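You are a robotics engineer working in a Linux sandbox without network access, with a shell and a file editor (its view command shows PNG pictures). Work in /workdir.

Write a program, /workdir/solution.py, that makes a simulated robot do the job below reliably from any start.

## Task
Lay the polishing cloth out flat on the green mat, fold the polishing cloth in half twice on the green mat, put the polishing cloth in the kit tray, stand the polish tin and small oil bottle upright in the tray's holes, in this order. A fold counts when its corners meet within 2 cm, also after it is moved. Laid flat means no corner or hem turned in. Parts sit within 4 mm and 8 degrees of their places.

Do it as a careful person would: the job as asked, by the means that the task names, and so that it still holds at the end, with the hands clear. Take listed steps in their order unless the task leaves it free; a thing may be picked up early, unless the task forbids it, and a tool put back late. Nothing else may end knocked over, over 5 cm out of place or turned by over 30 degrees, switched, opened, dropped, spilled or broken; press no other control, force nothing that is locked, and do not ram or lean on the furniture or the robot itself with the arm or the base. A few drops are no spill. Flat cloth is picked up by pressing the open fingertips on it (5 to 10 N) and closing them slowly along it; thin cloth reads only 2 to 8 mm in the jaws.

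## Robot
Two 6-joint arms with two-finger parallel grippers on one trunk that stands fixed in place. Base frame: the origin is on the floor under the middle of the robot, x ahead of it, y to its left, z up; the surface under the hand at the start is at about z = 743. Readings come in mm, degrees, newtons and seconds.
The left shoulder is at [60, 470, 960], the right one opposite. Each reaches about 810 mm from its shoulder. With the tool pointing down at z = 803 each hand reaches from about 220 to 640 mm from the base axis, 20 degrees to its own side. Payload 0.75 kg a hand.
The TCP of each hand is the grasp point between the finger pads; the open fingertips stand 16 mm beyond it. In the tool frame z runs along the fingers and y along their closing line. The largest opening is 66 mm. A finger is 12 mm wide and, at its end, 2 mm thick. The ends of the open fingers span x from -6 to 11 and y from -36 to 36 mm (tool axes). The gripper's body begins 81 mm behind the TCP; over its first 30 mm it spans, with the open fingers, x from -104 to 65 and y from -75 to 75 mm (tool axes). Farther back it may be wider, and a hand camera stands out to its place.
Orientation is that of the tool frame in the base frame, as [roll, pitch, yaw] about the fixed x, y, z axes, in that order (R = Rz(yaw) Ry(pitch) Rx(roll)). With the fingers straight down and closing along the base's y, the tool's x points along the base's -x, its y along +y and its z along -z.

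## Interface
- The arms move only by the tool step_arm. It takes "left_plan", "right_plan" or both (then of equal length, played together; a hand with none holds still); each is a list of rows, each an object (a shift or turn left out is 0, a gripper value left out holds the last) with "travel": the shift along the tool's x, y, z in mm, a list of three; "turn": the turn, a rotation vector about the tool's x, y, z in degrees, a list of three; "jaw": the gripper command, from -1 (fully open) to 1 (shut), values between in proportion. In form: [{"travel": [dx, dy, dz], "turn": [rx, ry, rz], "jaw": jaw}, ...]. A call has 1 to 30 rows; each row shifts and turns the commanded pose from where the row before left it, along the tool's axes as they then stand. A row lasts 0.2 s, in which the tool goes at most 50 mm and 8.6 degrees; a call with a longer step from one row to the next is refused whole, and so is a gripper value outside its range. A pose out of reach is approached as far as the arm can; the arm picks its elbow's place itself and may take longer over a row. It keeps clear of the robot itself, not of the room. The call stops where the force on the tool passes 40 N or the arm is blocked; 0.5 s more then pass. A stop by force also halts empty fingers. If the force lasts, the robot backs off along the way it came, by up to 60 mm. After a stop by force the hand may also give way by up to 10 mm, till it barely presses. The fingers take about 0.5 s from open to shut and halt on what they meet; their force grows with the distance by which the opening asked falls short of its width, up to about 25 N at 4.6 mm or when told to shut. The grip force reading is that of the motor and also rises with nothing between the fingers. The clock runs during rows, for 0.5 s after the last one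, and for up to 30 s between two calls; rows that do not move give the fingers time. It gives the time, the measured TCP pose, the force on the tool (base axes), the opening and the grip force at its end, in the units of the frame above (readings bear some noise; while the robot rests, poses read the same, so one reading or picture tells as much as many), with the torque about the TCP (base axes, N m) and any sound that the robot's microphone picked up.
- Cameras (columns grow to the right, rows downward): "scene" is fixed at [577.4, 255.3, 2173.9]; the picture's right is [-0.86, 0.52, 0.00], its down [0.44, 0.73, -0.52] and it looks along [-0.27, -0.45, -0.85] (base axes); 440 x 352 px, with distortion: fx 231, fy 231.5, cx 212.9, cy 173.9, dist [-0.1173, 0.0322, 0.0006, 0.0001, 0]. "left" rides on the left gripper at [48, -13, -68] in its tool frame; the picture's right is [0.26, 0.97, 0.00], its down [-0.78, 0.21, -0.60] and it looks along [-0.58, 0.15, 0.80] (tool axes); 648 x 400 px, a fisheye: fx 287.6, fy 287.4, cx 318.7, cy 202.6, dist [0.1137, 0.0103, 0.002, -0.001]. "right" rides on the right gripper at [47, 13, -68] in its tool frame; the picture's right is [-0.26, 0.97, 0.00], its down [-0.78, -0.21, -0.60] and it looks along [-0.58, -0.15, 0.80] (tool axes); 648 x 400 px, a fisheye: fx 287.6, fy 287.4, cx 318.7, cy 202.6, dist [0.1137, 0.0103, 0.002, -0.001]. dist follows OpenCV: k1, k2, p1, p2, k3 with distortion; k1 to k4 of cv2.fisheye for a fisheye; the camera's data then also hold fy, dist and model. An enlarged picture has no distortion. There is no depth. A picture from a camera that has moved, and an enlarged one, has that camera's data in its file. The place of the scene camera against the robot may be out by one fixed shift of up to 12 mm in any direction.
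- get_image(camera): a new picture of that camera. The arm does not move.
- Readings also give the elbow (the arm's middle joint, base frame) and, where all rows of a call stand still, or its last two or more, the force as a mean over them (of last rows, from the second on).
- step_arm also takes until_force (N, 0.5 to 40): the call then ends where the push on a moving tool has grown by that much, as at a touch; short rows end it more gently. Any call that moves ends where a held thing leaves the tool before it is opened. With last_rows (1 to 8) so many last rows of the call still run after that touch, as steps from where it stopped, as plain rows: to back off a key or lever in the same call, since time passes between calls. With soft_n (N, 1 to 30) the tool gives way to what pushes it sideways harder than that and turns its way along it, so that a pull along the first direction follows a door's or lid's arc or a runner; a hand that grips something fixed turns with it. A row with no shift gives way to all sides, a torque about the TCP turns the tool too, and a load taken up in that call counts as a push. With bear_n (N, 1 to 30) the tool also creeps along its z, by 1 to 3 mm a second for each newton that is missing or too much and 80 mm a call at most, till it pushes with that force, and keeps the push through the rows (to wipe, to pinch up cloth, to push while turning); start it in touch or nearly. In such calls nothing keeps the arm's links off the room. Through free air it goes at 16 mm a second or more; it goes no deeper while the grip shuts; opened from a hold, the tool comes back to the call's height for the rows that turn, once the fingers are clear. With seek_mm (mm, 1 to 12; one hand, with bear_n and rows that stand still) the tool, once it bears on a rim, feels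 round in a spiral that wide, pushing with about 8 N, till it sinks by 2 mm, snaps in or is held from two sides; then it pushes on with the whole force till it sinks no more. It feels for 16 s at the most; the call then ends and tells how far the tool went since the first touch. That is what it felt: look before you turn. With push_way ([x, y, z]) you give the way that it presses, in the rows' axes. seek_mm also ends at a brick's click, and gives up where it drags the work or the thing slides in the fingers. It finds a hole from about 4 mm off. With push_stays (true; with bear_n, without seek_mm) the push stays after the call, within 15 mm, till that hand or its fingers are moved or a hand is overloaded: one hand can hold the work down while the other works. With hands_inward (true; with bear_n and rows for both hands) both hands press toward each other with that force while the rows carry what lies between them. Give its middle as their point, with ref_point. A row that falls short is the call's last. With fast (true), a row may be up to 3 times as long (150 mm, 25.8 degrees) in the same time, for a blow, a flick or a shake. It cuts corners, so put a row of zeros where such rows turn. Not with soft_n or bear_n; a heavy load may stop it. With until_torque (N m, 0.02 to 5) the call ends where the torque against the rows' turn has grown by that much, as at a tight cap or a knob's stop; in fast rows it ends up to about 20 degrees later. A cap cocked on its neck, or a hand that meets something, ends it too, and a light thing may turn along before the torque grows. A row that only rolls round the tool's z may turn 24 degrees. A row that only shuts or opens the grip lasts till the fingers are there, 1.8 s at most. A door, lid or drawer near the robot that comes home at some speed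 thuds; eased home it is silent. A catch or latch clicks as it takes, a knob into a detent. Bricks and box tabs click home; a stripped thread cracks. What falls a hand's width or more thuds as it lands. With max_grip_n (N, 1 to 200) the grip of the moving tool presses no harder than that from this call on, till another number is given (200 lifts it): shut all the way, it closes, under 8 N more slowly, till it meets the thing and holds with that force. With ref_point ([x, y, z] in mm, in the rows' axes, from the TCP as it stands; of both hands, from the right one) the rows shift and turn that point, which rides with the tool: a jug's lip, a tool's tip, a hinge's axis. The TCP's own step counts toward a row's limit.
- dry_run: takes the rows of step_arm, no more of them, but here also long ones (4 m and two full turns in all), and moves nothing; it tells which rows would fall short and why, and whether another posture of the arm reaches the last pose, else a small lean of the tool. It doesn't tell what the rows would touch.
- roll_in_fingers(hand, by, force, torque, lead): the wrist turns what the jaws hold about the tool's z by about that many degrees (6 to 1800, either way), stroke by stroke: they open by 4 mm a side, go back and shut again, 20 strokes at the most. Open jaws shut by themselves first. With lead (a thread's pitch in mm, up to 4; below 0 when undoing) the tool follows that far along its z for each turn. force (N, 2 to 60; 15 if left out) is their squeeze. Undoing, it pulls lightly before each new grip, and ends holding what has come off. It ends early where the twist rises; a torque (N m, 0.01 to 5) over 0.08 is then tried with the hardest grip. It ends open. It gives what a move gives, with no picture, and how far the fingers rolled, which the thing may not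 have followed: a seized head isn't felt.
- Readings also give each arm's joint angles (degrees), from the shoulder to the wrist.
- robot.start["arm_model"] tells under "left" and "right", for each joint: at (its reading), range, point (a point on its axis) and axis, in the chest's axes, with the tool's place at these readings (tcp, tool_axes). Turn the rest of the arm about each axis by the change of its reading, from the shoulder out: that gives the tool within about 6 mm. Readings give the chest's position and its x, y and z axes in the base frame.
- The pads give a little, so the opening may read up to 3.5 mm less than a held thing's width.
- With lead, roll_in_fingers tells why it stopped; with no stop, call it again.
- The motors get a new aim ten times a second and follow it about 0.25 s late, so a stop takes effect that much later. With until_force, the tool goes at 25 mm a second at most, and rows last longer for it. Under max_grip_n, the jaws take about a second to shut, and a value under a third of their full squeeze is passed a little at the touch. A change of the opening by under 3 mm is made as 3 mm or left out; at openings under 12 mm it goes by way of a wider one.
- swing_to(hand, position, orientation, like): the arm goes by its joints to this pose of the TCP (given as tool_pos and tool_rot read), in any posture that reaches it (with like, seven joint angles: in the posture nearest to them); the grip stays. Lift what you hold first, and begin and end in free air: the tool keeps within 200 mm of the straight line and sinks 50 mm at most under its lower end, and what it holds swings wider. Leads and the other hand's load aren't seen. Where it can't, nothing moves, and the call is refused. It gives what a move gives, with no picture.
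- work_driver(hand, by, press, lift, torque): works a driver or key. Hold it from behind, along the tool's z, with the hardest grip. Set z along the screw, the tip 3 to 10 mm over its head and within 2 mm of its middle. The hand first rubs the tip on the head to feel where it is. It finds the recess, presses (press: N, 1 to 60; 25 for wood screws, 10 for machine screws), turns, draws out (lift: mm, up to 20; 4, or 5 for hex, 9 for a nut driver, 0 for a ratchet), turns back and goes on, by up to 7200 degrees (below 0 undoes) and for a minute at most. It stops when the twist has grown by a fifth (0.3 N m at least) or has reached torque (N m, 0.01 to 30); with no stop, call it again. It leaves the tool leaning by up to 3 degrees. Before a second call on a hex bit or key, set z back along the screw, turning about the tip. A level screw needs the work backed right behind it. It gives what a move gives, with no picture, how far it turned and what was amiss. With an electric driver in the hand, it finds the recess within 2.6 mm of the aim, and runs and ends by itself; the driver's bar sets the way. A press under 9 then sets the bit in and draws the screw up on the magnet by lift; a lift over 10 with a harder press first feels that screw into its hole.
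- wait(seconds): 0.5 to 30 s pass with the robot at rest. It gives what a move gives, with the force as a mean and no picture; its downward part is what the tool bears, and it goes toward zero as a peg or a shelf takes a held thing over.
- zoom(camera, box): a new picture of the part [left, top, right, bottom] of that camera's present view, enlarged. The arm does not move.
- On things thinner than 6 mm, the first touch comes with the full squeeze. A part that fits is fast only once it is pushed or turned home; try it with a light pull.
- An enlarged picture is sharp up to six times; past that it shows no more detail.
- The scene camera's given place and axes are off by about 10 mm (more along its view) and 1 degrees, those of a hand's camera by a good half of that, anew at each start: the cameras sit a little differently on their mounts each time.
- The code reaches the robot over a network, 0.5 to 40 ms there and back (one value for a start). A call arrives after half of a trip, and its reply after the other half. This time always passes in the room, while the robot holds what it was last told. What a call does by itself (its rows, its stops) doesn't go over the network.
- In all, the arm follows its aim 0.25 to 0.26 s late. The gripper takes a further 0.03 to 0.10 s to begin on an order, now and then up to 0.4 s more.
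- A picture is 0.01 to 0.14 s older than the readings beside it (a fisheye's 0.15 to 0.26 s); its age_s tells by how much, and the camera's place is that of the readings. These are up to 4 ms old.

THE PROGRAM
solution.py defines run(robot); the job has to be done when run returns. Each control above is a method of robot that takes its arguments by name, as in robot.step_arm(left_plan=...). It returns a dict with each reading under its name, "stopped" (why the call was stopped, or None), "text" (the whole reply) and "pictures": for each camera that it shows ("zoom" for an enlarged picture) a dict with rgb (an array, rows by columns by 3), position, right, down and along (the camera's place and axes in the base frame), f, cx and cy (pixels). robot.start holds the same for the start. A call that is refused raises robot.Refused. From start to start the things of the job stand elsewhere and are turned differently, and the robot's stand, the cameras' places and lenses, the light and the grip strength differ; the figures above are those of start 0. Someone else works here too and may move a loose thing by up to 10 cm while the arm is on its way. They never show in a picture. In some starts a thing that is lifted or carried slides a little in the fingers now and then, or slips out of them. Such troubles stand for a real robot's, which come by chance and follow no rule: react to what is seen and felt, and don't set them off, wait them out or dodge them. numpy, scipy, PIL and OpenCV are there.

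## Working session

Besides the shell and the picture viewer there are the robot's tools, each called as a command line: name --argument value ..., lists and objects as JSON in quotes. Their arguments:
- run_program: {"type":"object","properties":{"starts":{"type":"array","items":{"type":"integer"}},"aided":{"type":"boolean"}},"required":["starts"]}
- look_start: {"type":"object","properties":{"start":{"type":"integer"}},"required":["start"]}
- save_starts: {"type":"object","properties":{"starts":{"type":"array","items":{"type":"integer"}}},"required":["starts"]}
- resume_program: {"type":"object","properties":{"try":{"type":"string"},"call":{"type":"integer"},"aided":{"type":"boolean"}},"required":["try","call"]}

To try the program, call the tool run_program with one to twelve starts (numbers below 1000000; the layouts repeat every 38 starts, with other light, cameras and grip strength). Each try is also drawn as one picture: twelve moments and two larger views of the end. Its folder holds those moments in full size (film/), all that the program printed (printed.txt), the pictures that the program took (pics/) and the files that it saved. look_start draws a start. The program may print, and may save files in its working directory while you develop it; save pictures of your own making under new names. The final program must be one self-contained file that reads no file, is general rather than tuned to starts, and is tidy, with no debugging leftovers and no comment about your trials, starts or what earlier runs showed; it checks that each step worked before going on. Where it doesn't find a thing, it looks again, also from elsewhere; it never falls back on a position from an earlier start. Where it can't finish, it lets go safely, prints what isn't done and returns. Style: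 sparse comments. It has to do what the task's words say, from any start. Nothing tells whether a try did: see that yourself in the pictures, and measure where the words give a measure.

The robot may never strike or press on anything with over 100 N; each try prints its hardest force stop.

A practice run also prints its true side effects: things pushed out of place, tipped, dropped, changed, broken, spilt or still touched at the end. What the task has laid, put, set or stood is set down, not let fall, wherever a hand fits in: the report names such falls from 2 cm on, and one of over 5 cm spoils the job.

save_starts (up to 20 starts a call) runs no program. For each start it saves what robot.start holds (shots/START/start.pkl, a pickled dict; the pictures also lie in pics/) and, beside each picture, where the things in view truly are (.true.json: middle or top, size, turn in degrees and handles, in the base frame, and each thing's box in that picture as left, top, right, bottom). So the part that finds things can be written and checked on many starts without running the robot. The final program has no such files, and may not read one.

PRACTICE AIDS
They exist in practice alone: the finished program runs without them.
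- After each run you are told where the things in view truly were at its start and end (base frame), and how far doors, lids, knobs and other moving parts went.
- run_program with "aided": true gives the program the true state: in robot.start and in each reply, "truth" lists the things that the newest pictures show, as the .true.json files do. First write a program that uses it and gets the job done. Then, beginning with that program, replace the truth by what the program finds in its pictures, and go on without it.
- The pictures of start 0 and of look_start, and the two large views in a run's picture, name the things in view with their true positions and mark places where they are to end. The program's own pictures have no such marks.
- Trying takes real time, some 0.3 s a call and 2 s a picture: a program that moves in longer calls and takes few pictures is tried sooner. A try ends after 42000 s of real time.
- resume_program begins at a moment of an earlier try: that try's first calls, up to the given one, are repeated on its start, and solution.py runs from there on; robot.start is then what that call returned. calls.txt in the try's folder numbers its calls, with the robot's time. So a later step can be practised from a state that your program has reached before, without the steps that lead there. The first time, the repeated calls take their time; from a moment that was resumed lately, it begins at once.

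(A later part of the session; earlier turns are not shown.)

run_program --starts '[3,4,9,11,13,17,18,22,25,26,32,37]' --aided true

```text
start 3: the program ran to its end; ended at 856 s after 548 calls; force stops 0; side effects: none; picture: runs/095_start3/film.png
truly, at the start (base frame, mm): polishing cloth middle [380.0, 110.0, 761.0], its own corners [[317.0, 189.0, 744.0], [388.0, 115.0, 744.0], [488.0, 10.0, 744.0], [319.0, 130.0, 748.0]], 21% lying open; green mat top [443.0, 131.0, 743.0], turned -90.0 degrees; kit tray top [364.0, -254.0, 745.0], turned -90.0 degrees; polish tin middle [497.0, 422.0, 754.0], turned 90.0 degrees; small oil bottle middle [262.0, 423.0, 777.0], turned -114.0 degrees; kit tray middle [403.0, -254.0, 755.0], turned -90.0 degrees
truly, at the end (base frame, mm): polishing cloth middle [380.0, -250.0, 749.0], its own corners [[463.0, -172.0, 748.0], [460.0, -176.0, 761.0], [468.0, -187.0, 754.0], [465.0, -186.0, 746.0]], 26% lying open; green mat top [443.0, 131.0, 743.0], turned -90.0 degrees; kit tray top [364.0, -254.0, 745.0], turned -90.0 degrees; polish tin middle [497.0, 422.0, 754.0], turned 90.0 degrees; small oil bottle middle [262.0, 423.0, 777.0], turned -114.0 degrees; kit tray middle [403.0, -254.0, 755.0], turned -90.0 degrees; teak offcut middle [818.0, -229.0, 751.0], turned -102.0 degrees; teal dowel middle [466.0, -599.0, 783.0], turned -90.0 degrees; enamel can middle [828.0, -369.0, 767.0], turned -81.0 degrees; teal dowel middle [428.0, -599.0, 783.0], turned -90.0 degrees; teal dowel middle [504.0, -599.0, 783.0], turned -90.0 degrees; teal dowel middle [390.0, -599.0, 783.0], turned -90.0 degrees; dowel holder middle [428.0, -599.0, 751.0], turned -90.0 degrees
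Trying again: an arm was stopped on its way

start 4: the program ran to its end; ended at 76 s after 64 calls; force stops 0; side effects: none; picture: runs/095_start4/film.png
truly, at the start (base frame, mm): polishing cloth middle [576.0, -12.0, 758.0], its own corners [[541.0, 92.0, 748.0], [565.0, -12.0, 744.0], [678.0, -125.0, 745.0], [504.0, 33.0, 744.0]], 26% lying open; green mat top [493.0, -19.0, 743.0], turned -90.0 degrees; kit tray top [414.0, -404.0, 745.0], turned -90.0 degrees; polish tin middle [419.0, 273.0, 754.0], turned 114.0 degrees; small oil bottle middle [293.0, 301.0, 777.0], turned 128.0 degrees; kit tray middle [453.0, -404.0, 755.0], turned -90.0 degrees
truly, at the end (base frame, mm): polishing cloth middle [576.0, -12.0, 758.0], its own corners [[541.0, 92.0, 748.0], [565.0, -12.0, 744.0], [678.0, -125.0, 745.0], [504.0, 33.0, 744.0]], 26% lying open; green mat top [493.0, -19.0, 743.0], turned -90.0 degrees; kit tray top [414.0, -404.0, 745.0], turned -90.0 degrees; polish tin middle [419.0, 273.0, 754.0], turned 114.0 degrees; small oil bottle middle [293.0, 301.0, 777.0], turned 128.0 degrees; four-slot shelf middle [483.0, 680.0, 746.0], turned -90.0 degrees
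EXC Failure('the small oil bottle was not found standing on the bench')

start 9: the program ran to its end; ended at 1338 s after 850 calls; force stops 1, the hardest at 56 N; side effects: none; picture: runs/095_start9/film.png
truly, at the start (base frame, mm): polishing cloth middle [453.0, 56.0, 759.0], its own corners [[372.0, 121.0, 744.0], [456.0, 43.0, 744.0], [599.0, 23.0, 753.0], [383.0, 73.0, 768.0]], 25% lying open; green mat top [443.0, 31.0, 743.0], turned -90.0 degrees; kit tray top [364.0, -354.0, 745.0], turned -90.0 degrees; polish tin middle [422.0, 354.0, 754.0], turned -35.0 degrees; small oil bottle middle [260.0, 338.0, 777.0], turned 52.0 degrees; kit tray middle [403.0, -354.0, 755.0], turned -90.0 degrees
truly, at the end (base frame, mm): polishing cloth middle [368.0, -353.0, 750.0], its own corners [[436.0, -266.0, 749.0], [442.0, -267.0, 749.0], [446.0, -276.0, 755.0], [451.0, -287.0, 750.0]], 26% lying open; green mat top [443.0, 31.0, 743.0], turned -90.0 degrees; kit tray top [364.0, -354.0, 745.0], turned -90.0 degrees; polish tin middle [422.0, 354.0, 754.0], turned -35.0 degrees; small oil bottle middle [260.0, 338.0, 777.0], turned 52.0 degrees; kit tray middle [403.0, -354.0, 755.0], turned -90.0 degrees; teak offcut middle [818.0, -329.0, 751.0], turned -102.0 degrees; teal dowel middle [466.0, -699.0, 783.0], turned -90.0 degrees; teal dowel middle [504.0, -699.0, 783.0], turned -90.0 degrees; four-slot shelf middle [433.0, 730.0, 746.0], turned -90.0 degrees; dowel holder middle [428.0, -699.0, 751.0], turned -90.0 degrees

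start 11: the program ran to its end; ended at 944 s after 618 calls; force stops 0; side effects: none; picture: runs/095_start11/film.png
truly, at the start (base frame, mm): polishing cloth middle [401.0, -46.0, 757.0], its own corners [[327.0, 48.0, 744.0], [412.0, -49.0, 744.0], [512.0, -138.0, 744.0], [331.0, -57.0, 744.0]], 27% lying open; green mat top [393.0, 31.0, 743.0], turned -90.0 degrees; kit tray top [314.0, -354.0, 745.0], turned -90.0 degrees; polish tin middle [355.0, 324.0, 754.0], turned 81.0 degrees; small oil bottle middle [434.0, 327.0, 777.0], turned 94.0 degrees; kit tray middle [353.0, -354.0, 755.0], turned -90.0 degrees
truly, at the end (base frame, mm): polishing cloth middle [316.0, -357.0, 750.0], its own corners [[390.0, -270.0, 755.0], [394.0, -289.0, 746.0], [384.0, -273.0, 746.0], [381.0, -270.0, 753.0]], 26% lying open; green mat top [393.0, 31.0, 743.0], turned -90.0 degrees; kit tray top [314.0, -354.0, 745.0], turned -90.0 degrees; polish tin middle [355.0, 324.0, 754.0], turned 81.0 degrees; small oil bottle middle [434.0, 327.0, 777.0], turned 94.0 degrees; kit tray middle [353.0, -354.0, 755.0], turned -90.0 degrees; teak offcut middle [768.0, -329.0, 751.0], turned -102.0 degrees; teal dowel middle [378.0, -699.0, 783.0], turned -90.0 degrees; teal dowel middle [416.0, -699.0, 783.0], turned -90.0 degrees; teal dowel middle [340.0, -699.0, 783.0], turned -90.0 degrees; teal dowel middle [454.0, -699.0, 783.0], turned -90.0 degrees; four-slot shelf middle [383.0, 730.0, 746.0], turned -90.0 degrees; dowel holder middle [378.0, -699.0, 751.0], turned -90.0 degrees

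start 13: the program ran to its end; ended at 1308 s after 879 calls; force stops 0; side effects: none; picture: runs/095_start13/film.png
truly, at the start (base frame, mm): polishing cloth middle [407.0, -146.0, 760.0], its own corners [[326.0, -82.0, 744.0], [421.0, -142.0, 744.0], [540.0, -179.0, 744.0], [332.0, -149.0, 744.0]], 22% lying open; green mat top [393.0, -69.0, 743.0], turned -90.0 degrees; kit tray top [314.0, -454.0, 745.0], turned -90.0 degrees; polish tin middle [275.0, 218.0, 754.0], turned -99.0 degrees; small oil bottle middle [470.0, 242.0, 777.0], turned -6.0 degrees; kit tray middle [353.0, -454.0, 755.0], turned -90.0 degrees; teak offcut middle [768.0, -429.0, 751.0], turned -102.0 degrees
truly, at the end (base frame, mm): polishing cloth middle [319.0, -459.0, 751.0], its own corners [[236.0, -381.0, 760.0], [239.0, -384.0, 752.0], [236.0, -385.0, 746.0], [236.0, -403.0, 746.0]], 24% lying open; green mat top [393.0, -69.0, 743.0], turned -90.0 degrees; kit tray top [314.0, -454.0, 745.0], turned -90.0 degrees; polish tin middle [275.0, 218.0, 754.0], turned -99.0 degrees; kit tray middle [353.0, -454.0, 755.0], turned -90.0 degrees; four-slot shelf middle [383.0, 630.0, 746.0], turned -90.0 degrees; sample fob middle [554.0, 570.0, 760.0], turned -90.0 degrees; three-slot shelf middle [473.0, 630.0, 746.0], turned -90.0 degrees; yellow sample disc middle [602.0, 581.0, 773.0], turned -90.0 degrees; sample fob middle [554.0, 617.0, 760.0], turned -90.0 degrees; teal dowel middle [302.0, -799.0, 783.0], turned -90.0 degrees; teal dowel middle [340.0, -799.0, 783.0], turned -90.0 degrees; red sample disc middle [602.0, 639.0, 773.0], turned -90.0 degrees; sample holder middle [578.0, 640.0, 748.0], turned -90.0 degrees; teal dowel middle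 [378.0, -799.0, 783.0], turned -90.0 degrees; dowel holder middle [378.0, -799.0, 751.0], turned -90.0 degrees
Trying again: no clear way for the arms

start 17: the program ran to its end; ended at 1042 s after 649 calls; force stops 0; side effects: none; picture: runs/095_start17/film.png
truly, at the start (base frame, mm): polishing cloth middle [359.0, 29.0, 757.0], its own corners [[271.0, 90.0, 744.0], [368.0, 48.0, 744.0], [486.0, -24.0, 744.0], [282.0, -4.0, 744.0]], 27% lying open; green mat top [393.0, 81.0, 743.0], turned -90.0 degrees; kit tray top [314.0, -304.0, 745.0], turned -90.0 degrees; polish tin middle [233.0, 395.0, 754.0], turned 146.0 degrees; small oil bottle middle [429.0, 389.0, 777.0], turned -173.0 degrees; kit tray middle [353.0, -304.0, 755.0], turned -90.0 degrees
truly, at the end (base frame, mm): polishing cloth middle [392.0, 20.0, 746.0], its own corners [[308.0, -140.0, 744.0], [311.0, -137.0, 749.0], [312.0, 178.0, 749.0], [314.0, 182.0, 746.0]], 49% lying open; green mat top [393.0, 81.0, 743.0], turned -90.0 degrees; kit tray top [314.0, -304.0, 745.0], turned -90.0 degrees; polish tin middle [233.0, 395.0, 754.0], turned 146.0 degrees; small oil bottle middle [429.0, 389.0, 777.0], turned -173.0 degrees; kit tray middle [353.0, -304.0, 755.0], turned -90.0 degrees

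start 18: the program ran to its end; ended at 674 s after 446 calls; force stops 0; side effects: none; picture: runs/095_start18/film.png
truly, at the start (base frame, mm): polishing cloth middle [522.0, -119.0, 756.0], its own corners [[451.0, -15.0, 744.0], [534.0, -125.0, 744.0], [637.0, -224.0, 744.0], [450.0, -128.0, 744.0]], 28% lying open; green mat top [543.0, -69.0, 743.0], turned -90.0 degrees; kit tray top [464.0, -454.0, 745.0], turned -90.0 degrees; polish tin middle [521.0, 280.0, 754.0], turned -161.0 degrees; small oil bottle middle [559.0, 208.0, 777.0], turned 171.0 degrees; four-slot shelf middle [533.0, 630.0, 746.0], turned -90.0 degrees; three-slot shelf middle [623.0, 630.0, 746.0], turned -90.0 degrees; kit tray middle [503.0, -454.0, 755.0], turned -90.0 degrees; sample fob middle [704.0, 616.0, 760.0], turned -90.0 degrees; sample fob middle [704.0, 569.0, 760.0], turned -90.0 degrees; sample holder middle [728.0, 640.0, 748.0], turned -90.0 degrees; red sample disc middle [752.0, 639.0, 773.0], turned -90.0 degrees; yellow sample disc middle [752.0, 581.0, 773.0], turned -90.0 degrees
truly, at the end (base frame, mm): polishing cloth middle [489.0, -8.0, 746.0], its own corners [[332.0, -171.0, 747.0], [368.0, 118.0, 753.0], [648.0, 148.0, 755.0], [638.0, -153.0, 744.0]], 95% lying open; green mat top [543.0, -69.0, 743.0], turned -90.0 degrees; kit tray top [464.0, -454.0, 745.0], turned -90.0 degrees; polish tin middle [521.0, 280.0, 754.0], turned -161.0 degrees; small oil bottle middle [559.0, 208.0, 777.0], turned 171.0 degrees; kit tray middle [503.0, -454.0, 755.0], turned -90.0 degrees
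EXC Failure('the polishing cloth could not be laid flat')

start 22: the program ran to its end; ended at 1598 s after 1033 calls; force stops 0; side effects: none; picture: runs/095_start22/film.png
truly, at the start (base frame, mm): polishing cloth middle [381.0, -76.0, 761.0], its own corners [[345.0, 15.0, 744.0], [372.0, -71.0, 744.0], [430.0, -204.0, 744.0], [334.0, -20.0, 747.0]], 23% lying open; green mat top [393.0, -19.0, 743.0], turned -90.0 degrees; kit tray top [314.0, -404.0, 745.0], turned -90.0 degrees; polish tin middle [327.0, 305.0, 754.0], turned 53.0 degrees; small oil bottle middle [455.0, 292.0, 777.0], turned -142.0 degrees; kit tray middle [353.0, -404.0, 755.0], turned -90.0 degrees
truly, at the end (base frame, mm): polishing cloth middle [390.0, -32.0, 747.0], its own corners [[327.0, -195.0, 753.0], [335.0, -199.0, 754.0], [290.0, 120.0, 745.0], [301.0, 115.0, 754.0]], 49% lying open; green mat top [393.0, -19.0, 743.0], turned -90.0 degrees; kit tray top [314.0, -404.0, 745.0], turned -90.0 degrees; polish tin middle [327.0, 305.0, 754.0], turned 53.0 degrees; small oil bottle middle [455.0, 292.0, 777.0], turned -142.0 degrees

start 25: the program ran to its end; ended at 1413 s after 904 calls; force stops 0; side effects: none; picture: runs/095_start25/film.png
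truly, at the start (base frame, mm): polishing cloth middle [459.0, 85.0, 756.0], its own corners [[372.0, 138.0, 744.0], [453.0, 63.0, 744.0], [587.0, 59.0, 749.0], [372.0, 69.0, 744.0]], 25% lying open; green mat top [493.0, 81.0, 743.0], turned -90.0 degrees; kit tray top [414.0, -304.0, 745.0], turned -90.0 degrees; polish tin middle [329.0, 388.0, 754.0], turned 165.0 degrees; small oil bottle middle [512.0, 371.0, 777.0], turned 117.0 degrees
truly, at the end (base frame, mm): polishing cloth middle [426.0, -299.0, 750.0], its own corners [[509.0, -239.0, 763.0], [515.0, -240.0, 749.0], [505.0, -213.0, 752.0], [510.0, -228.0, 746.0]], 26% lying open; green mat top [493.0, 81.0, 743.0], turned -90.0 degrees; kit tray top [414.0, -304.0, 745.0], turned -90.0 degrees; polish tin middle [329.0, 388.0, 754.0], turned 165.0 degrees; small oil bottle middle [512.0, 371.0, 777.0], turned 117.0 degrees; kit tray middle [453.0, -304.0, 755.0], turned -90.0 degrees; teak offcut middle [868.0, -279.0, 751.0], turned -102.0 degrees; teal dowel middle [516.0, -649.0, 783.0], turned -90.0 degrees; teal dowel middle [478.0, -649.0, 783.0], turned -90.0 degrees; teal dowel middle [554.0, -649.0, 783.0], turned -90.0 degrees; enamel can middle [878.0, -419.0, 767.0], turned -81.0 degrees; teal dowel middle [440.0, -649.0, 783.0], turned -90.0 degrees; dowel holder middle [478.0, -649.0, 751.0], turned -90.0 degrees

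start 26: the program ran to its end; ended at 1145 s after 735 calls; force stops 0; side effects: none; picture: runs/095_start26/film.png
truly, at the start (base frame, mm): polishing cloth middle [347.0, 136.0, 759.0], its own corners [[265.0, 191.0, 744.0], [342.0, 139.0, 744.0], [487.0, 90.0, 744.0], [275.0, 114.0, 744.0]], 27% lying open; green mat top [393.0, 131.0, 743.0], turned -90.0 degrees; kit tray top [314.0, -254.0, 745.0], turned -90.0 degrees; polish tin middle [280.0, 436.0, 754.0], turned 155.0 degrees; small oil bottle middle [506.0, 416.0, 777.0], turned 86.0 degrees; kit tray middle [353.0, -254.0, 755.0], turned -90.0 degrees
truly, at the end (base frame, mm): polishing cloth middle [332.0, -252.0, 750.0], its own corners [[423.0, -190.0, 757.0], [414.0, -198.0, 770.0], [419.0, -189.0, 751.0], [401.0, -181.0, 746.0]], 26% lying open; green mat top [393.0, 131.0, 743.0], turned -90.0 degrees; kit tray top [314.0, -254.0, 745.0], turned -90.0 degrees; polish tin middle [280.0, 436.0, 754.0], turned 155.0 degrees; small oil bottle middle [506.0, 416.0, 777.0], turned 86.0 degrees; kit tray middle [353.0, -254.0, 755.0], turned -90.0 degrees; teak offcut middle [768.0, -229.0, 751.0], turned -102.0 degrees; enamel can middle [778.0, -369.0, 767.0], turned -81.0 degrees; teal dowel middle [454.0, -599.0, 783.0], turned -90.0 degrees; dowel holder middle [378.0, -599.0, 751.0], turned -90.0 degrees

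start 32: the program ran to its end; ended at 1797 s after 1168 calls; force stops 0; side effects: none; picture: runs/095_start32/film.png
truly, at the start (base frame, mm): polishing cloth middle [403.0, -99.0, 760.0], its own corners [[343.0, -1.0, 744.0], [404.0, -106.0, 744.0], [512.0, -203.0, 744.0], [332.0, -82.0, 746.0]], 25% lying open; green mat top [443.0, -69.0, 743.0], turned -90.0 degrees; kit tray top [364.0, -454.0, 745.0], turned -90.0 degrees; polish tin middle [337.0, 232.0, 754.0], turned 9.0 degrees; small oil bottle middle [486.0, 226.0, 777.0], turned -149.0 degrees; kit tray middle [403.0, -454.0, 755.0], turned -90.0 degrees
truly, at the end (base frame, mm): polishing cloth middle [359.0, -466.0, 751.0], its own corners [[275.0, -388.0, 747.0], [276.0, -412.0, 746.0], [281.0, -382.0, 751.0], [290.0, -380.0, 753.0]], 27% lying open; green mat top [443.0, -69.0, 743.0], turned -90.0 degrees; kit tray top [364.0, -454.0, 745.0], turned -90.0 degrees; polish tin middle [337.0, 232.0, 754.0], turned 9.0 degrees; small oil bottle middle [486.0, 226.0, 777.0], turned -149.0 degrees; kit tray middle [403.0, -454.0, 755.0], turned -90.0 degrees; four-slot shelf middle [433.0, 630.0, 746.0], turned -90.0 degrees; three-slot shelf middle [523.0, 630.0, 746.0], turned -90.0 degrees; teal dowel middle [352.0, -799.0, 783.0], turned -90.0 degrees; teal dowel middle [390.0, -799.0, 783.0], turned -90.0 degrees; teal dowel middle [428.0, -799.0, 783.0], turned -90.0 degrees

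start 37: the program ran to its end; ended at 1059 s after 714 calls; force stops 0; side effects: none; picture: runs/095_start37/film.png
truly, at the start (base frame, mm): polishing cloth middle [438.0, -98.0, 761.0], its own corners [[413.0, -5.0, 744.0], [465.0, -107.0, 744.0], [529.0, -173.0, 744.0], [341.0, -104.0, 744.0]], 25% lying open; green mat top [443.0, -19.0, 743.0], turned -90.0 degrees; kit tray top [364.0, -404.0, 745.0], turned -90.0 degrees; polish tin middle [418.0, 273.0, 754.0], turned -32.0 degrees; small oil bottle middle [529.0, 269.0, 777.0], turned 78.0 degrees; kit tray middle [403.0, -404.0, 755.0], turned -90.0 degrees
truly, at the end (base frame, mm): polishing cloth middle [364.0, -407.0, 750.0], its own corners [[261.0, -347.0, 746.0], [267.0, -340.0, 760.0], [295.0, -330.0, 751.0], [303.0, -337.0, 746.0]], 27% lying open; green mat top [443.0, -19.0, 743.0], turned -90.0 degrees; kit tray top [364.0, -404.0, 745.0], turned -90.0 degrees; polish tin middle [418.0, 273.0, 754.0], turned -32.0 degrees; small oil bottle middle [529.0, 269.0, 777.0], turned 78.0 degrees; kit tray middle [403.0, -404.0, 755.0], turned -90.0 degrees; four-slot shelf middle [433.0, 680.0, 746.0], turned -90.0 degrees; teal dowel middle [352.0, -749.0, 783.0], turned -90.0 degrees; three-slot shelf middle [523.0, 680.0, 746.0], turned -90.0 degrees; teal dowel middle [390.0, -749.0, 783.0], turned -90.0 degrees; teal dowel middle [428.0, -749.0, 783.0], turned -90.0 degrees
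```

```bash
cd /workdir/dev && python3 sp.py '095*' | sed -E 's/ p[12]+\[[0-9.]{3} [0-9.]{3}\]//g; s/ p1\[6[0-9.]+ / p[/g'; python3 t75.py '095*' | sed -e 's/  */ /g'
```

```text
11: <54 a0.28> lay264/248 <77 a0.98 u0.7> <107 a0.98 u0.9> fold <145 MIS [24, 12]> foldFAIL <151 MIS [24, 12]> lay300/283 <200 a0.54> lay264/248 <228 a0.99 u1.2> <258 a0.99 u0.6> fold <296 MIS [13, 14]> fold <328 MIS 28> <344 MIS 28> lay280/181 <371 a0.36> lay284/325 <423 a0.68> lay288/271 <476 a1.00 u0.5> <506 a0.98 u0.6> fold <542 MIS [5, 19]> fold <575 MIS 34> p[7.8] pack <614 MIS 24> t941
13: <62 a0.23> lay268/261 <111 a0.99 u0.5> <141 a0.98 u0.5> fold <177 MIS [4, 6]> fold <210 MIS 20> p[3.1] pack <249 MIS 20> p[1.7] trail unpack <288 a0.41> lay340/307 <330 a0.72> lay124/101 <370 a0.55> lay164/185 <432 a0.77> <438 a0.77> layFAIL236/210 <479 a0.46> lay276/395 <525 a0.45> lay260/246 <551 a0.97 u0.8> <581 a0.95 u1.3> lay280/261 <603 a0.99 u0.5> <633 a0.96 u0.7> fold <671 MIS [20, 22]> foldFAIL <677 MIS [20, 22]> lay240/258 <704 a0.90> lay268/266 <737 a0.98 u0.5> <767 a0.96 u0.9> fold <805 MIS [8, 23]> fold <837 MIS 37> p[3.1] pack <875 MIS 26> t1305
17: <48 a0.27> lay280/269 <86 a0.98 u1.2> <116 a0.98 u0.6> fold <164 MIS [17, 10]> foldFAIL <170 MIS [17, 10]> lay272/276 <195 a1.00 u0.8> <225 a1.00 u0.6> fold <274 MIS [4, 13]> fold <308 MIS 17> <324 MIS 17> lay140/116 <350 a0.44> lay264/291 <406 a0.62> lay216/189 <432 a0.75> lay160/153 <459 a0.69> lay224/209 <498 a0.89> lay244/277 <526 a0.99 u0.9> <556 a0.96 u0.6> lay272/282 <583 a1.00 u0.7> <613 a0.97 u0.8> fold <649 MIS [6, 5]> foldFAIL t1041
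18: <62 a0.29> lay304/365 <104 a0.72> lay224/247 <133 a0.96> <163 a0.97> p[1.8] trail <211 a0.28> lay344/413 <244 a0.54> lay268/233 <270 a0.83> lay180/168 <308 a0.64> lay176/178 <334 a0.59> p1[1.6 66.0] trail <364 a0.25> lay144/129 <400 a0.45> lay260/240 devmod.Failure: the polishing cloth could not be laid flat t674
22: <48 a0.24> lay160/159 <89 a0.72> layFAIL268/247 <129 a0.46> p[1.7] trail <188 a0.35> lay280/349 <225 a0.55> lay272/269 <269 a0.99 u0.8> <299 a0.97 u0.9> fold <357 MIS [12, 11]> fold <390 MIS 23> p[2.9] pack <421 MIS 26> p[1.9] trail unpack <460 a0.34> lay252/332 <505 a0.74> lay272/275 <532 a0.98 u0.5> <562 a0.97 u0.7> fold <634 MIS [18, 12]> fold <667 MIS 65> <683 MIS 65> lay276/202 <710 a0.52> lay248/295 <742 a0.64> lay280/287 <770 a0.96 u0.9> <800 a0.94 u1.1> lay284/275 <827 a0.98 u2.7> <857 a0.95 u2.8> lay272/276 <884 a0.99 u0.6> <914 a0.97 u1.8> lay288/274 <963 a0.99 u1.1> <993 a0.98 u0.6> fold <1033 MIS [9, 15]> foldFAIL t1597
25: <48 a0.25> lay136/157 <91 a0.59> lay188/195 <122 a0.85> lay276/273 <151 a1.00 u0.9> <181 a0.99 u0.6> lay292/272 <237 a1.01 u0.6> <267 a0.99 u0.6> lay288/279 <302 a0.99 u1.4> <332 a0.99 u0.6> lay288/279 <355 a0.99 u0.7> <385 a0.99 u0.7> lay300/262 <407 a0.99 u1.1> <437 a0.99 u0.7> fold <473 MIS [14, 21]> foldFAIL <479 MIS [14, 21]> lay272/270 <518 a0.49> lay184/180 <545 a0.76> STOP553 refused swing_to it found no way there; nothing mo lay220/224 <573 a0.99 u1.2> <603 a0.98 u0.6> fold <645 MIS [19, 11]> fold <678 MIS 37> <695 MIS 37> lay144/110 <721 a0.43> lay228/269 <758 a1.00 u0.7> <788 a0.98 u0.5> fold <835 MIS [13, 13]> fold <867 MIS 30> p[1.9] pack <899 MIS 28> t1410
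26: <48 a0.27> lay272/257 <83 a0.99 u0.5> <113 a0.98 u0.7> fold <162 MIS [7, 13]> fold <197 MIS 24> p[2.8] pack <228 MIS 23> p[1.9] trail unpack <260 a0.33> lay168/254 <303 a0.79> lay204/190 <329 a0.88> lay272/269 <365 a0.99 u0.7> <395 a0.98 u0.7> fold <433 MIS [11, 6]> fold <463 MIS 24> <480 MIS 24> lay268/178 <507 a0.26> lay240/194 <547 a0.71> lay292/276 <587 a0.99 u1.2> <617 a0.96 u1.0> fold <666 MIS [15, 9]> fold <699 MIS 26> p[2.5] pack <731 MIS 32> t1142
3: <48 a0.20> lay264/298 <86 a0.98 u0.5> <116 a0.98 u0.8> fold <158 MIS [9, 32]> foldFAIL <164 MIS [9, 32]> STOP172 refused swing_to it found no way there; nothing mo lay220/208 <191 a0.46> lay268/288 <214 a0.99 u0.6> <244 a0.97 u0.8> fold <280 MIS [8, 3]> STOP282  the arm would meet the other arm; short by 25.0 m STOP285  the arm would meet the other arm; short by 7.0 mm <293 MIS [8, 3]> lay268/281 <320 a0.48> lay220/221 <358 a0.96> <388 a0.95> lay276/279 <411 a1.01 u0.8> <441 a0.98 u0.8> fold <477 MIS [9, 4]> STOP479  the arm would meet the other arm; short by 25.0 m fold <512 MIS 17> p[2.9] pack <543 MIS 18> t852
32: <62 a0.26> lay280/277 <97 a0.99 u0.5> <127 a0.98 u0.6> fold <201 MIS [7, 7]> fold <235 MIS 22> p[3.2] pack <271 MIS 20> p[1.6] trail unpack <321 a0.30> lay276/317 <365 a0.68> p[1.2] trail <401 a0.40> lay300/328 <467 a0.73> lay376/373 <507 a0.67> p[2.0] trail <568 a0.19> lay196/340 <623 a0.71> lay276/262 <651 a0.98 u1.3> <681 a0.96 u1.0> lay292/263 <705 a0.99 u0.8> <735 a0.98 u0.6> fold <775 MIS [4, 24]> fold <808 MIS 39> <825 MIS 39> lay128/95 <854 a0.29> lay172/158 <893 a0.77> lay188/183 <931 a0.92 u2.6> lay216/205 <957 a0.96 u2.7> <987 a0.95 u2.6> lay276/280 <1027 a0.99 u2.0> <1057 a0.97 u0.8> fold <1095 MIS [11, 2]> fold <1128 MIS 32> p[6.8] pack <1164 MIS 35> t1794
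37: <62 a0.25> lay216/228 <104 a0.94> <134 a0.94> lay288/273 <165 a1.00 u0.5> <195 a0.99 u0.5> fold <231 MIS [15, 18]> fold <264 MIS 29> p[8.2] pack <295 MIS 36> p[2.1] trail unpack <334 a0.31> lay136/166 <387 a0.85> lay256/243 <426 a1.00 u0.7> <456 a0.98 u0.6> fold <520 MIS [6, 24]> foldFAIL <526 MIS [6, 24]> lay272/279 <555 a0.99 u0.9> <585 a0.98 u0.8> fold <644 MIS [22, 18]> fold <678 MIS 49> p[3.4] pack <710 MIS 43> t1056
4: vmod.Failure: the small oil bottle was not found standing on the bench t76
9: <48 a0.24> STOP67 step_arm stopped in row 11 (left hand): the force  lay152/162 <110 a0.63> lay272/290 <151 a1.00 u0.6> <181 a0.98 u0.8> fold <230 MIS [17, 20]> fold <264 MIS 36> p[7.3] pack <299 MIS 27> p[1.8] trail unpack <331 a0.25> lay156/123 <358 a0.72> lay192/197 <397 a0.97 u1.2> <427 a0.95 u1.2> lay284/262 <453 a1.00 u0.9> <483 a0.97 u0.8> fold <521 MIS [6, 20]> fold <554 MIS 29> <570 MIS 29> lay144/119 <598 a0.32> lay256/403 <637 a0.50> lay164/148 <663 a0.62> lay272/271 <687 a0.99 u2.1> <717 a0.97 u0.9> fold <778 MIS [9, 4]> fold <811 MIS 32> p[7.3] pack <846 MIS 25> t1334
095_start11 107 flat hems 318 313 diag 46 z 3 1 1 2
 strip 145 7 -7 5 -5 | 9 -9 2 -2 | 8 1 1 9 MIS 24
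095_start11 258 flat hems 320 321 diag -22 z 17 1 8 1
 strip 296 -5 5 -4 4 | -4 4 6 -6 | 3 2 7 6 MIS 15
 packet 338 -14 1 0 14 | -3 5 5 -6 | 1 1 8 7 MIS 29
095_start11 506 flat hems 321 323 diag -16 z 8 4 11 1
 strip 542 -7 7 -2 2 | 1 -1 -2 2 | 16 4 5 7 MIS 19
 packet 597 -17 4 10 4 | -14 4 0 10 | 1 1 10 11 MIS 34
 packed 614 -14 2 6 6 | 7 -3 -6 3 | 3 3 10 12 MIS 24
095_start13 141 flat hems 321 320 diag -20 z 2 2 6 2
 strip 177 -2 2 0 0 | -2 2 -2 2 | 5 2 4 6 MIS 7
 packet 233 -4 12 -4 -4 | -3 -6 4 5 | 1 1 6 7 MIS 20
 packed 249 -6 10 -4 -1 | -2 -9 5 6 | 3 3 7 9 MIS 20
095_start13 633 flat hems 321 319 diag 11 z 3 2 2 1
 strip 671 -4 4 6 -6 | 10 -10 2 -2 | 8 1 4 20 MIS 23
095_start13 767 flat hems 321 319 diag -6 z 1 7 6 1
 strip 805 -10 10 -3 3 | -1 1 2 -2 | 20 6 5 10 MIS 24
 packet 859 -22 5 9 9 | -13 5 3 4 | 1 1 8 14 MIS 38
 packed 875 -15 3 4 7 | 1 1 -2 1 | 3 3 9 17 MIS 26
095_start17 116 flat hems 321 314 diag 33 z 2 1 1 1
 strip 164 2 -2 0 0 | 8 -8 5 -5 | 5 1 1 3 MIS 18
095_start17 225 flat hems 321 325 diag -7 z 6 1 1 10
 strip 274 -2 2 4 -4 | 1 -1 -5 5 | 2 1 1 2 MIS 14
 packet 318 -10 2 6 2 | -1 3 -2 -1 | 3 2 2 6 MIS 17
095_start17 613 flat hems 317 319 diag 7 z 1 4 1 5
 strip 649 -2 2 2 -2 | 1 -1 1 -1 | 6 3 1 6 MIS 7
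095_start22 299 flat hems 321 320 diag 1 z 7 3 1 2
 strip 357 -2 2 2 -2 | 5 -5 -4 4 | 1 2 1 10 MIS 13
 packet 404 -11 8 10 -8 | 4 -3 -4 3 | 5 1 3 16 MIS 23
 packed 421 -6 8 8 -10 | 3 -6 -6 10 | 7 3 5 14 MIS 26
095_start22 562 flat hems 324 317 diag -9 z 2 1 7 1
 strip 634 -4 4 -2 2 | 6 -6 -3 3 | 13 1 4 14 MIS 19
 packet 677 -46 12 16 18 | -10 -6 6 10 | 2 2 1 1 MIS 66
095_start22 993 flat hems 318 318 diag 16 z 3 16 4 1
 strip 1033 -2 2 3 -3 | 4 -4 5 -5 | 10 11 2 11 MIS 15
095_start25 437 flat hems 321 320 diag 3 z 2 3 3 1
 strip 473 -2 2 2 -2 | 6 -6 5 -5 | 5 1 1 20 MIS 22
095_start25 603 flat hems 318 315 diag -6 z 3 5 7 2
 strip 645 -5 5 -3 3 | 6 -6 -3 3 | 15 4 2 9 MIS 20
 packet 689 -24 8 10 6 | 8 -6 -6 5 | 1 1 5 14 MIS 38
095_start25 788 flat hems 321 321 diag -3 z 1 1 1 3
 strip 835 -4 4 1 -1 | -1 1 1 -1 | 12 1 1 14 MIS 14
 packet 882 -16 14 1 2 | 1 -3 4 -1 | 1 3 1 18 MIS 30
 packed 899 2 17 -10 -9 | 0 -5 5 -1 | 3 9 6 20 MIS 29
095_start26 113 flat hems 321 323 diag -20 z 3 2 7 1
 strip 162 -3 3 0 0 | 3 -3 -2 2 | 11 1 5 10 MIS 13
 packet 211 -10 14 -1 -2 | -1 -1 -1 4 | 1 1 9 13 MIS 24
 packed 228 -4 14 -4 -4 | 0 -4 0 4 | 3 3 12 16 MIS 23
095_start26 395 flat hems 311 323 diag 7 z 1 10 7 1
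 strip 433 -3 3 3 -3 | -1 1 3 -3 | 8 7 6 12 MIS 11
 packet 474 -10 0 8 1 | 5 8 -2 -10 | 1 1 15 17 MIS 25
095_start26 617 flat hems 312 319 diag 21 z 5 17 1 1
 strip 666 -3 3 2 -2 | 3 -3 2 -2 | 6 9 1 15 MIS 15
 packet 714 -10 6 4 -2 | 4 -13 10 0 | 6 1 6 23 MIS 27
 packed 731 0 8 0 -8 | 5 -13 9 0 | 8 3 14 27 MIS 32
095_start3 116 flat hems 319 322 diag 21 z 1 3 1 1
 strip 158 -1 1 5 -5 | 4 -4 10 -10 | 4 2 1 24 MIS 33
095_start3 244 flat hems 312 321 diag -4 z 3 1 9 13
 strip 280 -3 3 -1 1 | -2 2 1 -1 | 8 2 4 6 MIS 9
095_start3 441 flat hems 318 323 diag -5 z 6 5 10 5
 strip 477 -4 4 0 0 | 1 -1 2 -2 | 7 3 7 7 MIS 9
 packet 526 -8 7 4 -4 | 0 1 -2 2 | 1 3 14 12 MIS 18
 packed 543 -6 8 4 -7 | 1 -1 -4 4 | 3 5 18 11 MIS 19
095_start32 127 flat hems 324 325 diag -19 z 1 1 4 1
 strip 201 -3 3 0 0 | 1 -1 -3 3 | 5 1 2 5 MIS 8
 packet 254 -10 12 -2 0 | -2 -2 1 3 | 1 6 6 8 MIS 23
 packed 271 -8 10 3 -5 | -1 -7 0 7 | 3 7 9 9 MIS 21
095_start32 735 flat hems 323 323 diag 16 z 1 7 8 1
 strip 775 1 -1 8 -8 | 1 -1 7 -7 | 6 4 7 19 MIS 24
 packet 819 -20 17 14 -10 | 7 -6 6 -6 | 3 1 7 22 MIS 39
095_start32 1057 flat hems 323 322 diag -16 z 4 1 10 3
 strip 1095 -2 2 0 0 | -2 2 -1 1 | 11 1 5 6 MIS 12
 packet 1147 -18 2 12 4 | -1 6 -7 1 | 1 1 10 6 MIS 33
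 packed 1164 -22 2 10 8 | 4 6 -10 0 | 3 4 10 8 MIS 36
095_start37 195 flat hems 323 323 diag 5 z 4 3 2 1
 strip 231 -3 3 1 -1 | 8 -8 1 -1 | 1 2 1 16 MIS 18
 packet 279 -13 13 3 -2 | 7 -6 3 -3 | 1 1 4 20 MIS 29
 packed 295 -8 14 8 -15 | 11 -11 1 0 | 3 3 5 22 MIS 36
095_start37 456 flat hems 315 322 diag 3 z 1 1 1 5
 strip 520 0 0 4 -4 | 1 -1 8 -8 | 7 1 1 19 MIS 25
095_start37 585 flat hems 321 319 diag -7 z 5 3 10 5
 strip 644 1 -1 0 0 | -11 11 9 -9 | 3 4 12 5 MIS 22
 packet 693 4 -18 -6 20 | -20 18 17 -15 | 1 1 13 1 MIS 50
 packed 710 2 -8 -2 8 | -22 20 14 -14 | 3 3 17 8 MIS 43
095_start9 181 flat hems 320 314 diag -30 z 7 4 1 1
 strip 230 -8 8 -8 8 | 4 -4 -5 5 | 7 3 1 7 MIS 20
 packet 282 -20 4 -1 16 | 5 6 -11 0 | 1 1 3 7 MIS 37
 packed 299 -12 6 -5 10 | 12 2 -10 -4 | 3 3 6 10 MIS 28
095_start9 483 flat hems 320 320 diag -11 z 1 3 13 2
 strip 521 -6 6 -2 2 | -3 3 -2 2 | 18 2 9 12 MIS 21
 packet 564 -16 10 4 0 | -8 4 -2 6 | 1 4 15 16 MIS 29
095_start9 717 flat hems 323 323 diag 1 z 7 1 1 2
 strip 778 -3 3 -2 2 | 4 -4 1 -1 | 1 1 1 3 MIS 9
 packet 829 -22 9 6 8 | 4 -4 2 0 | 5 4 4 9 MIS 32
 packed 846 -13 8 7 -2 | 7 -8 -2 2 | 7 6 6 12 MIS 26
```

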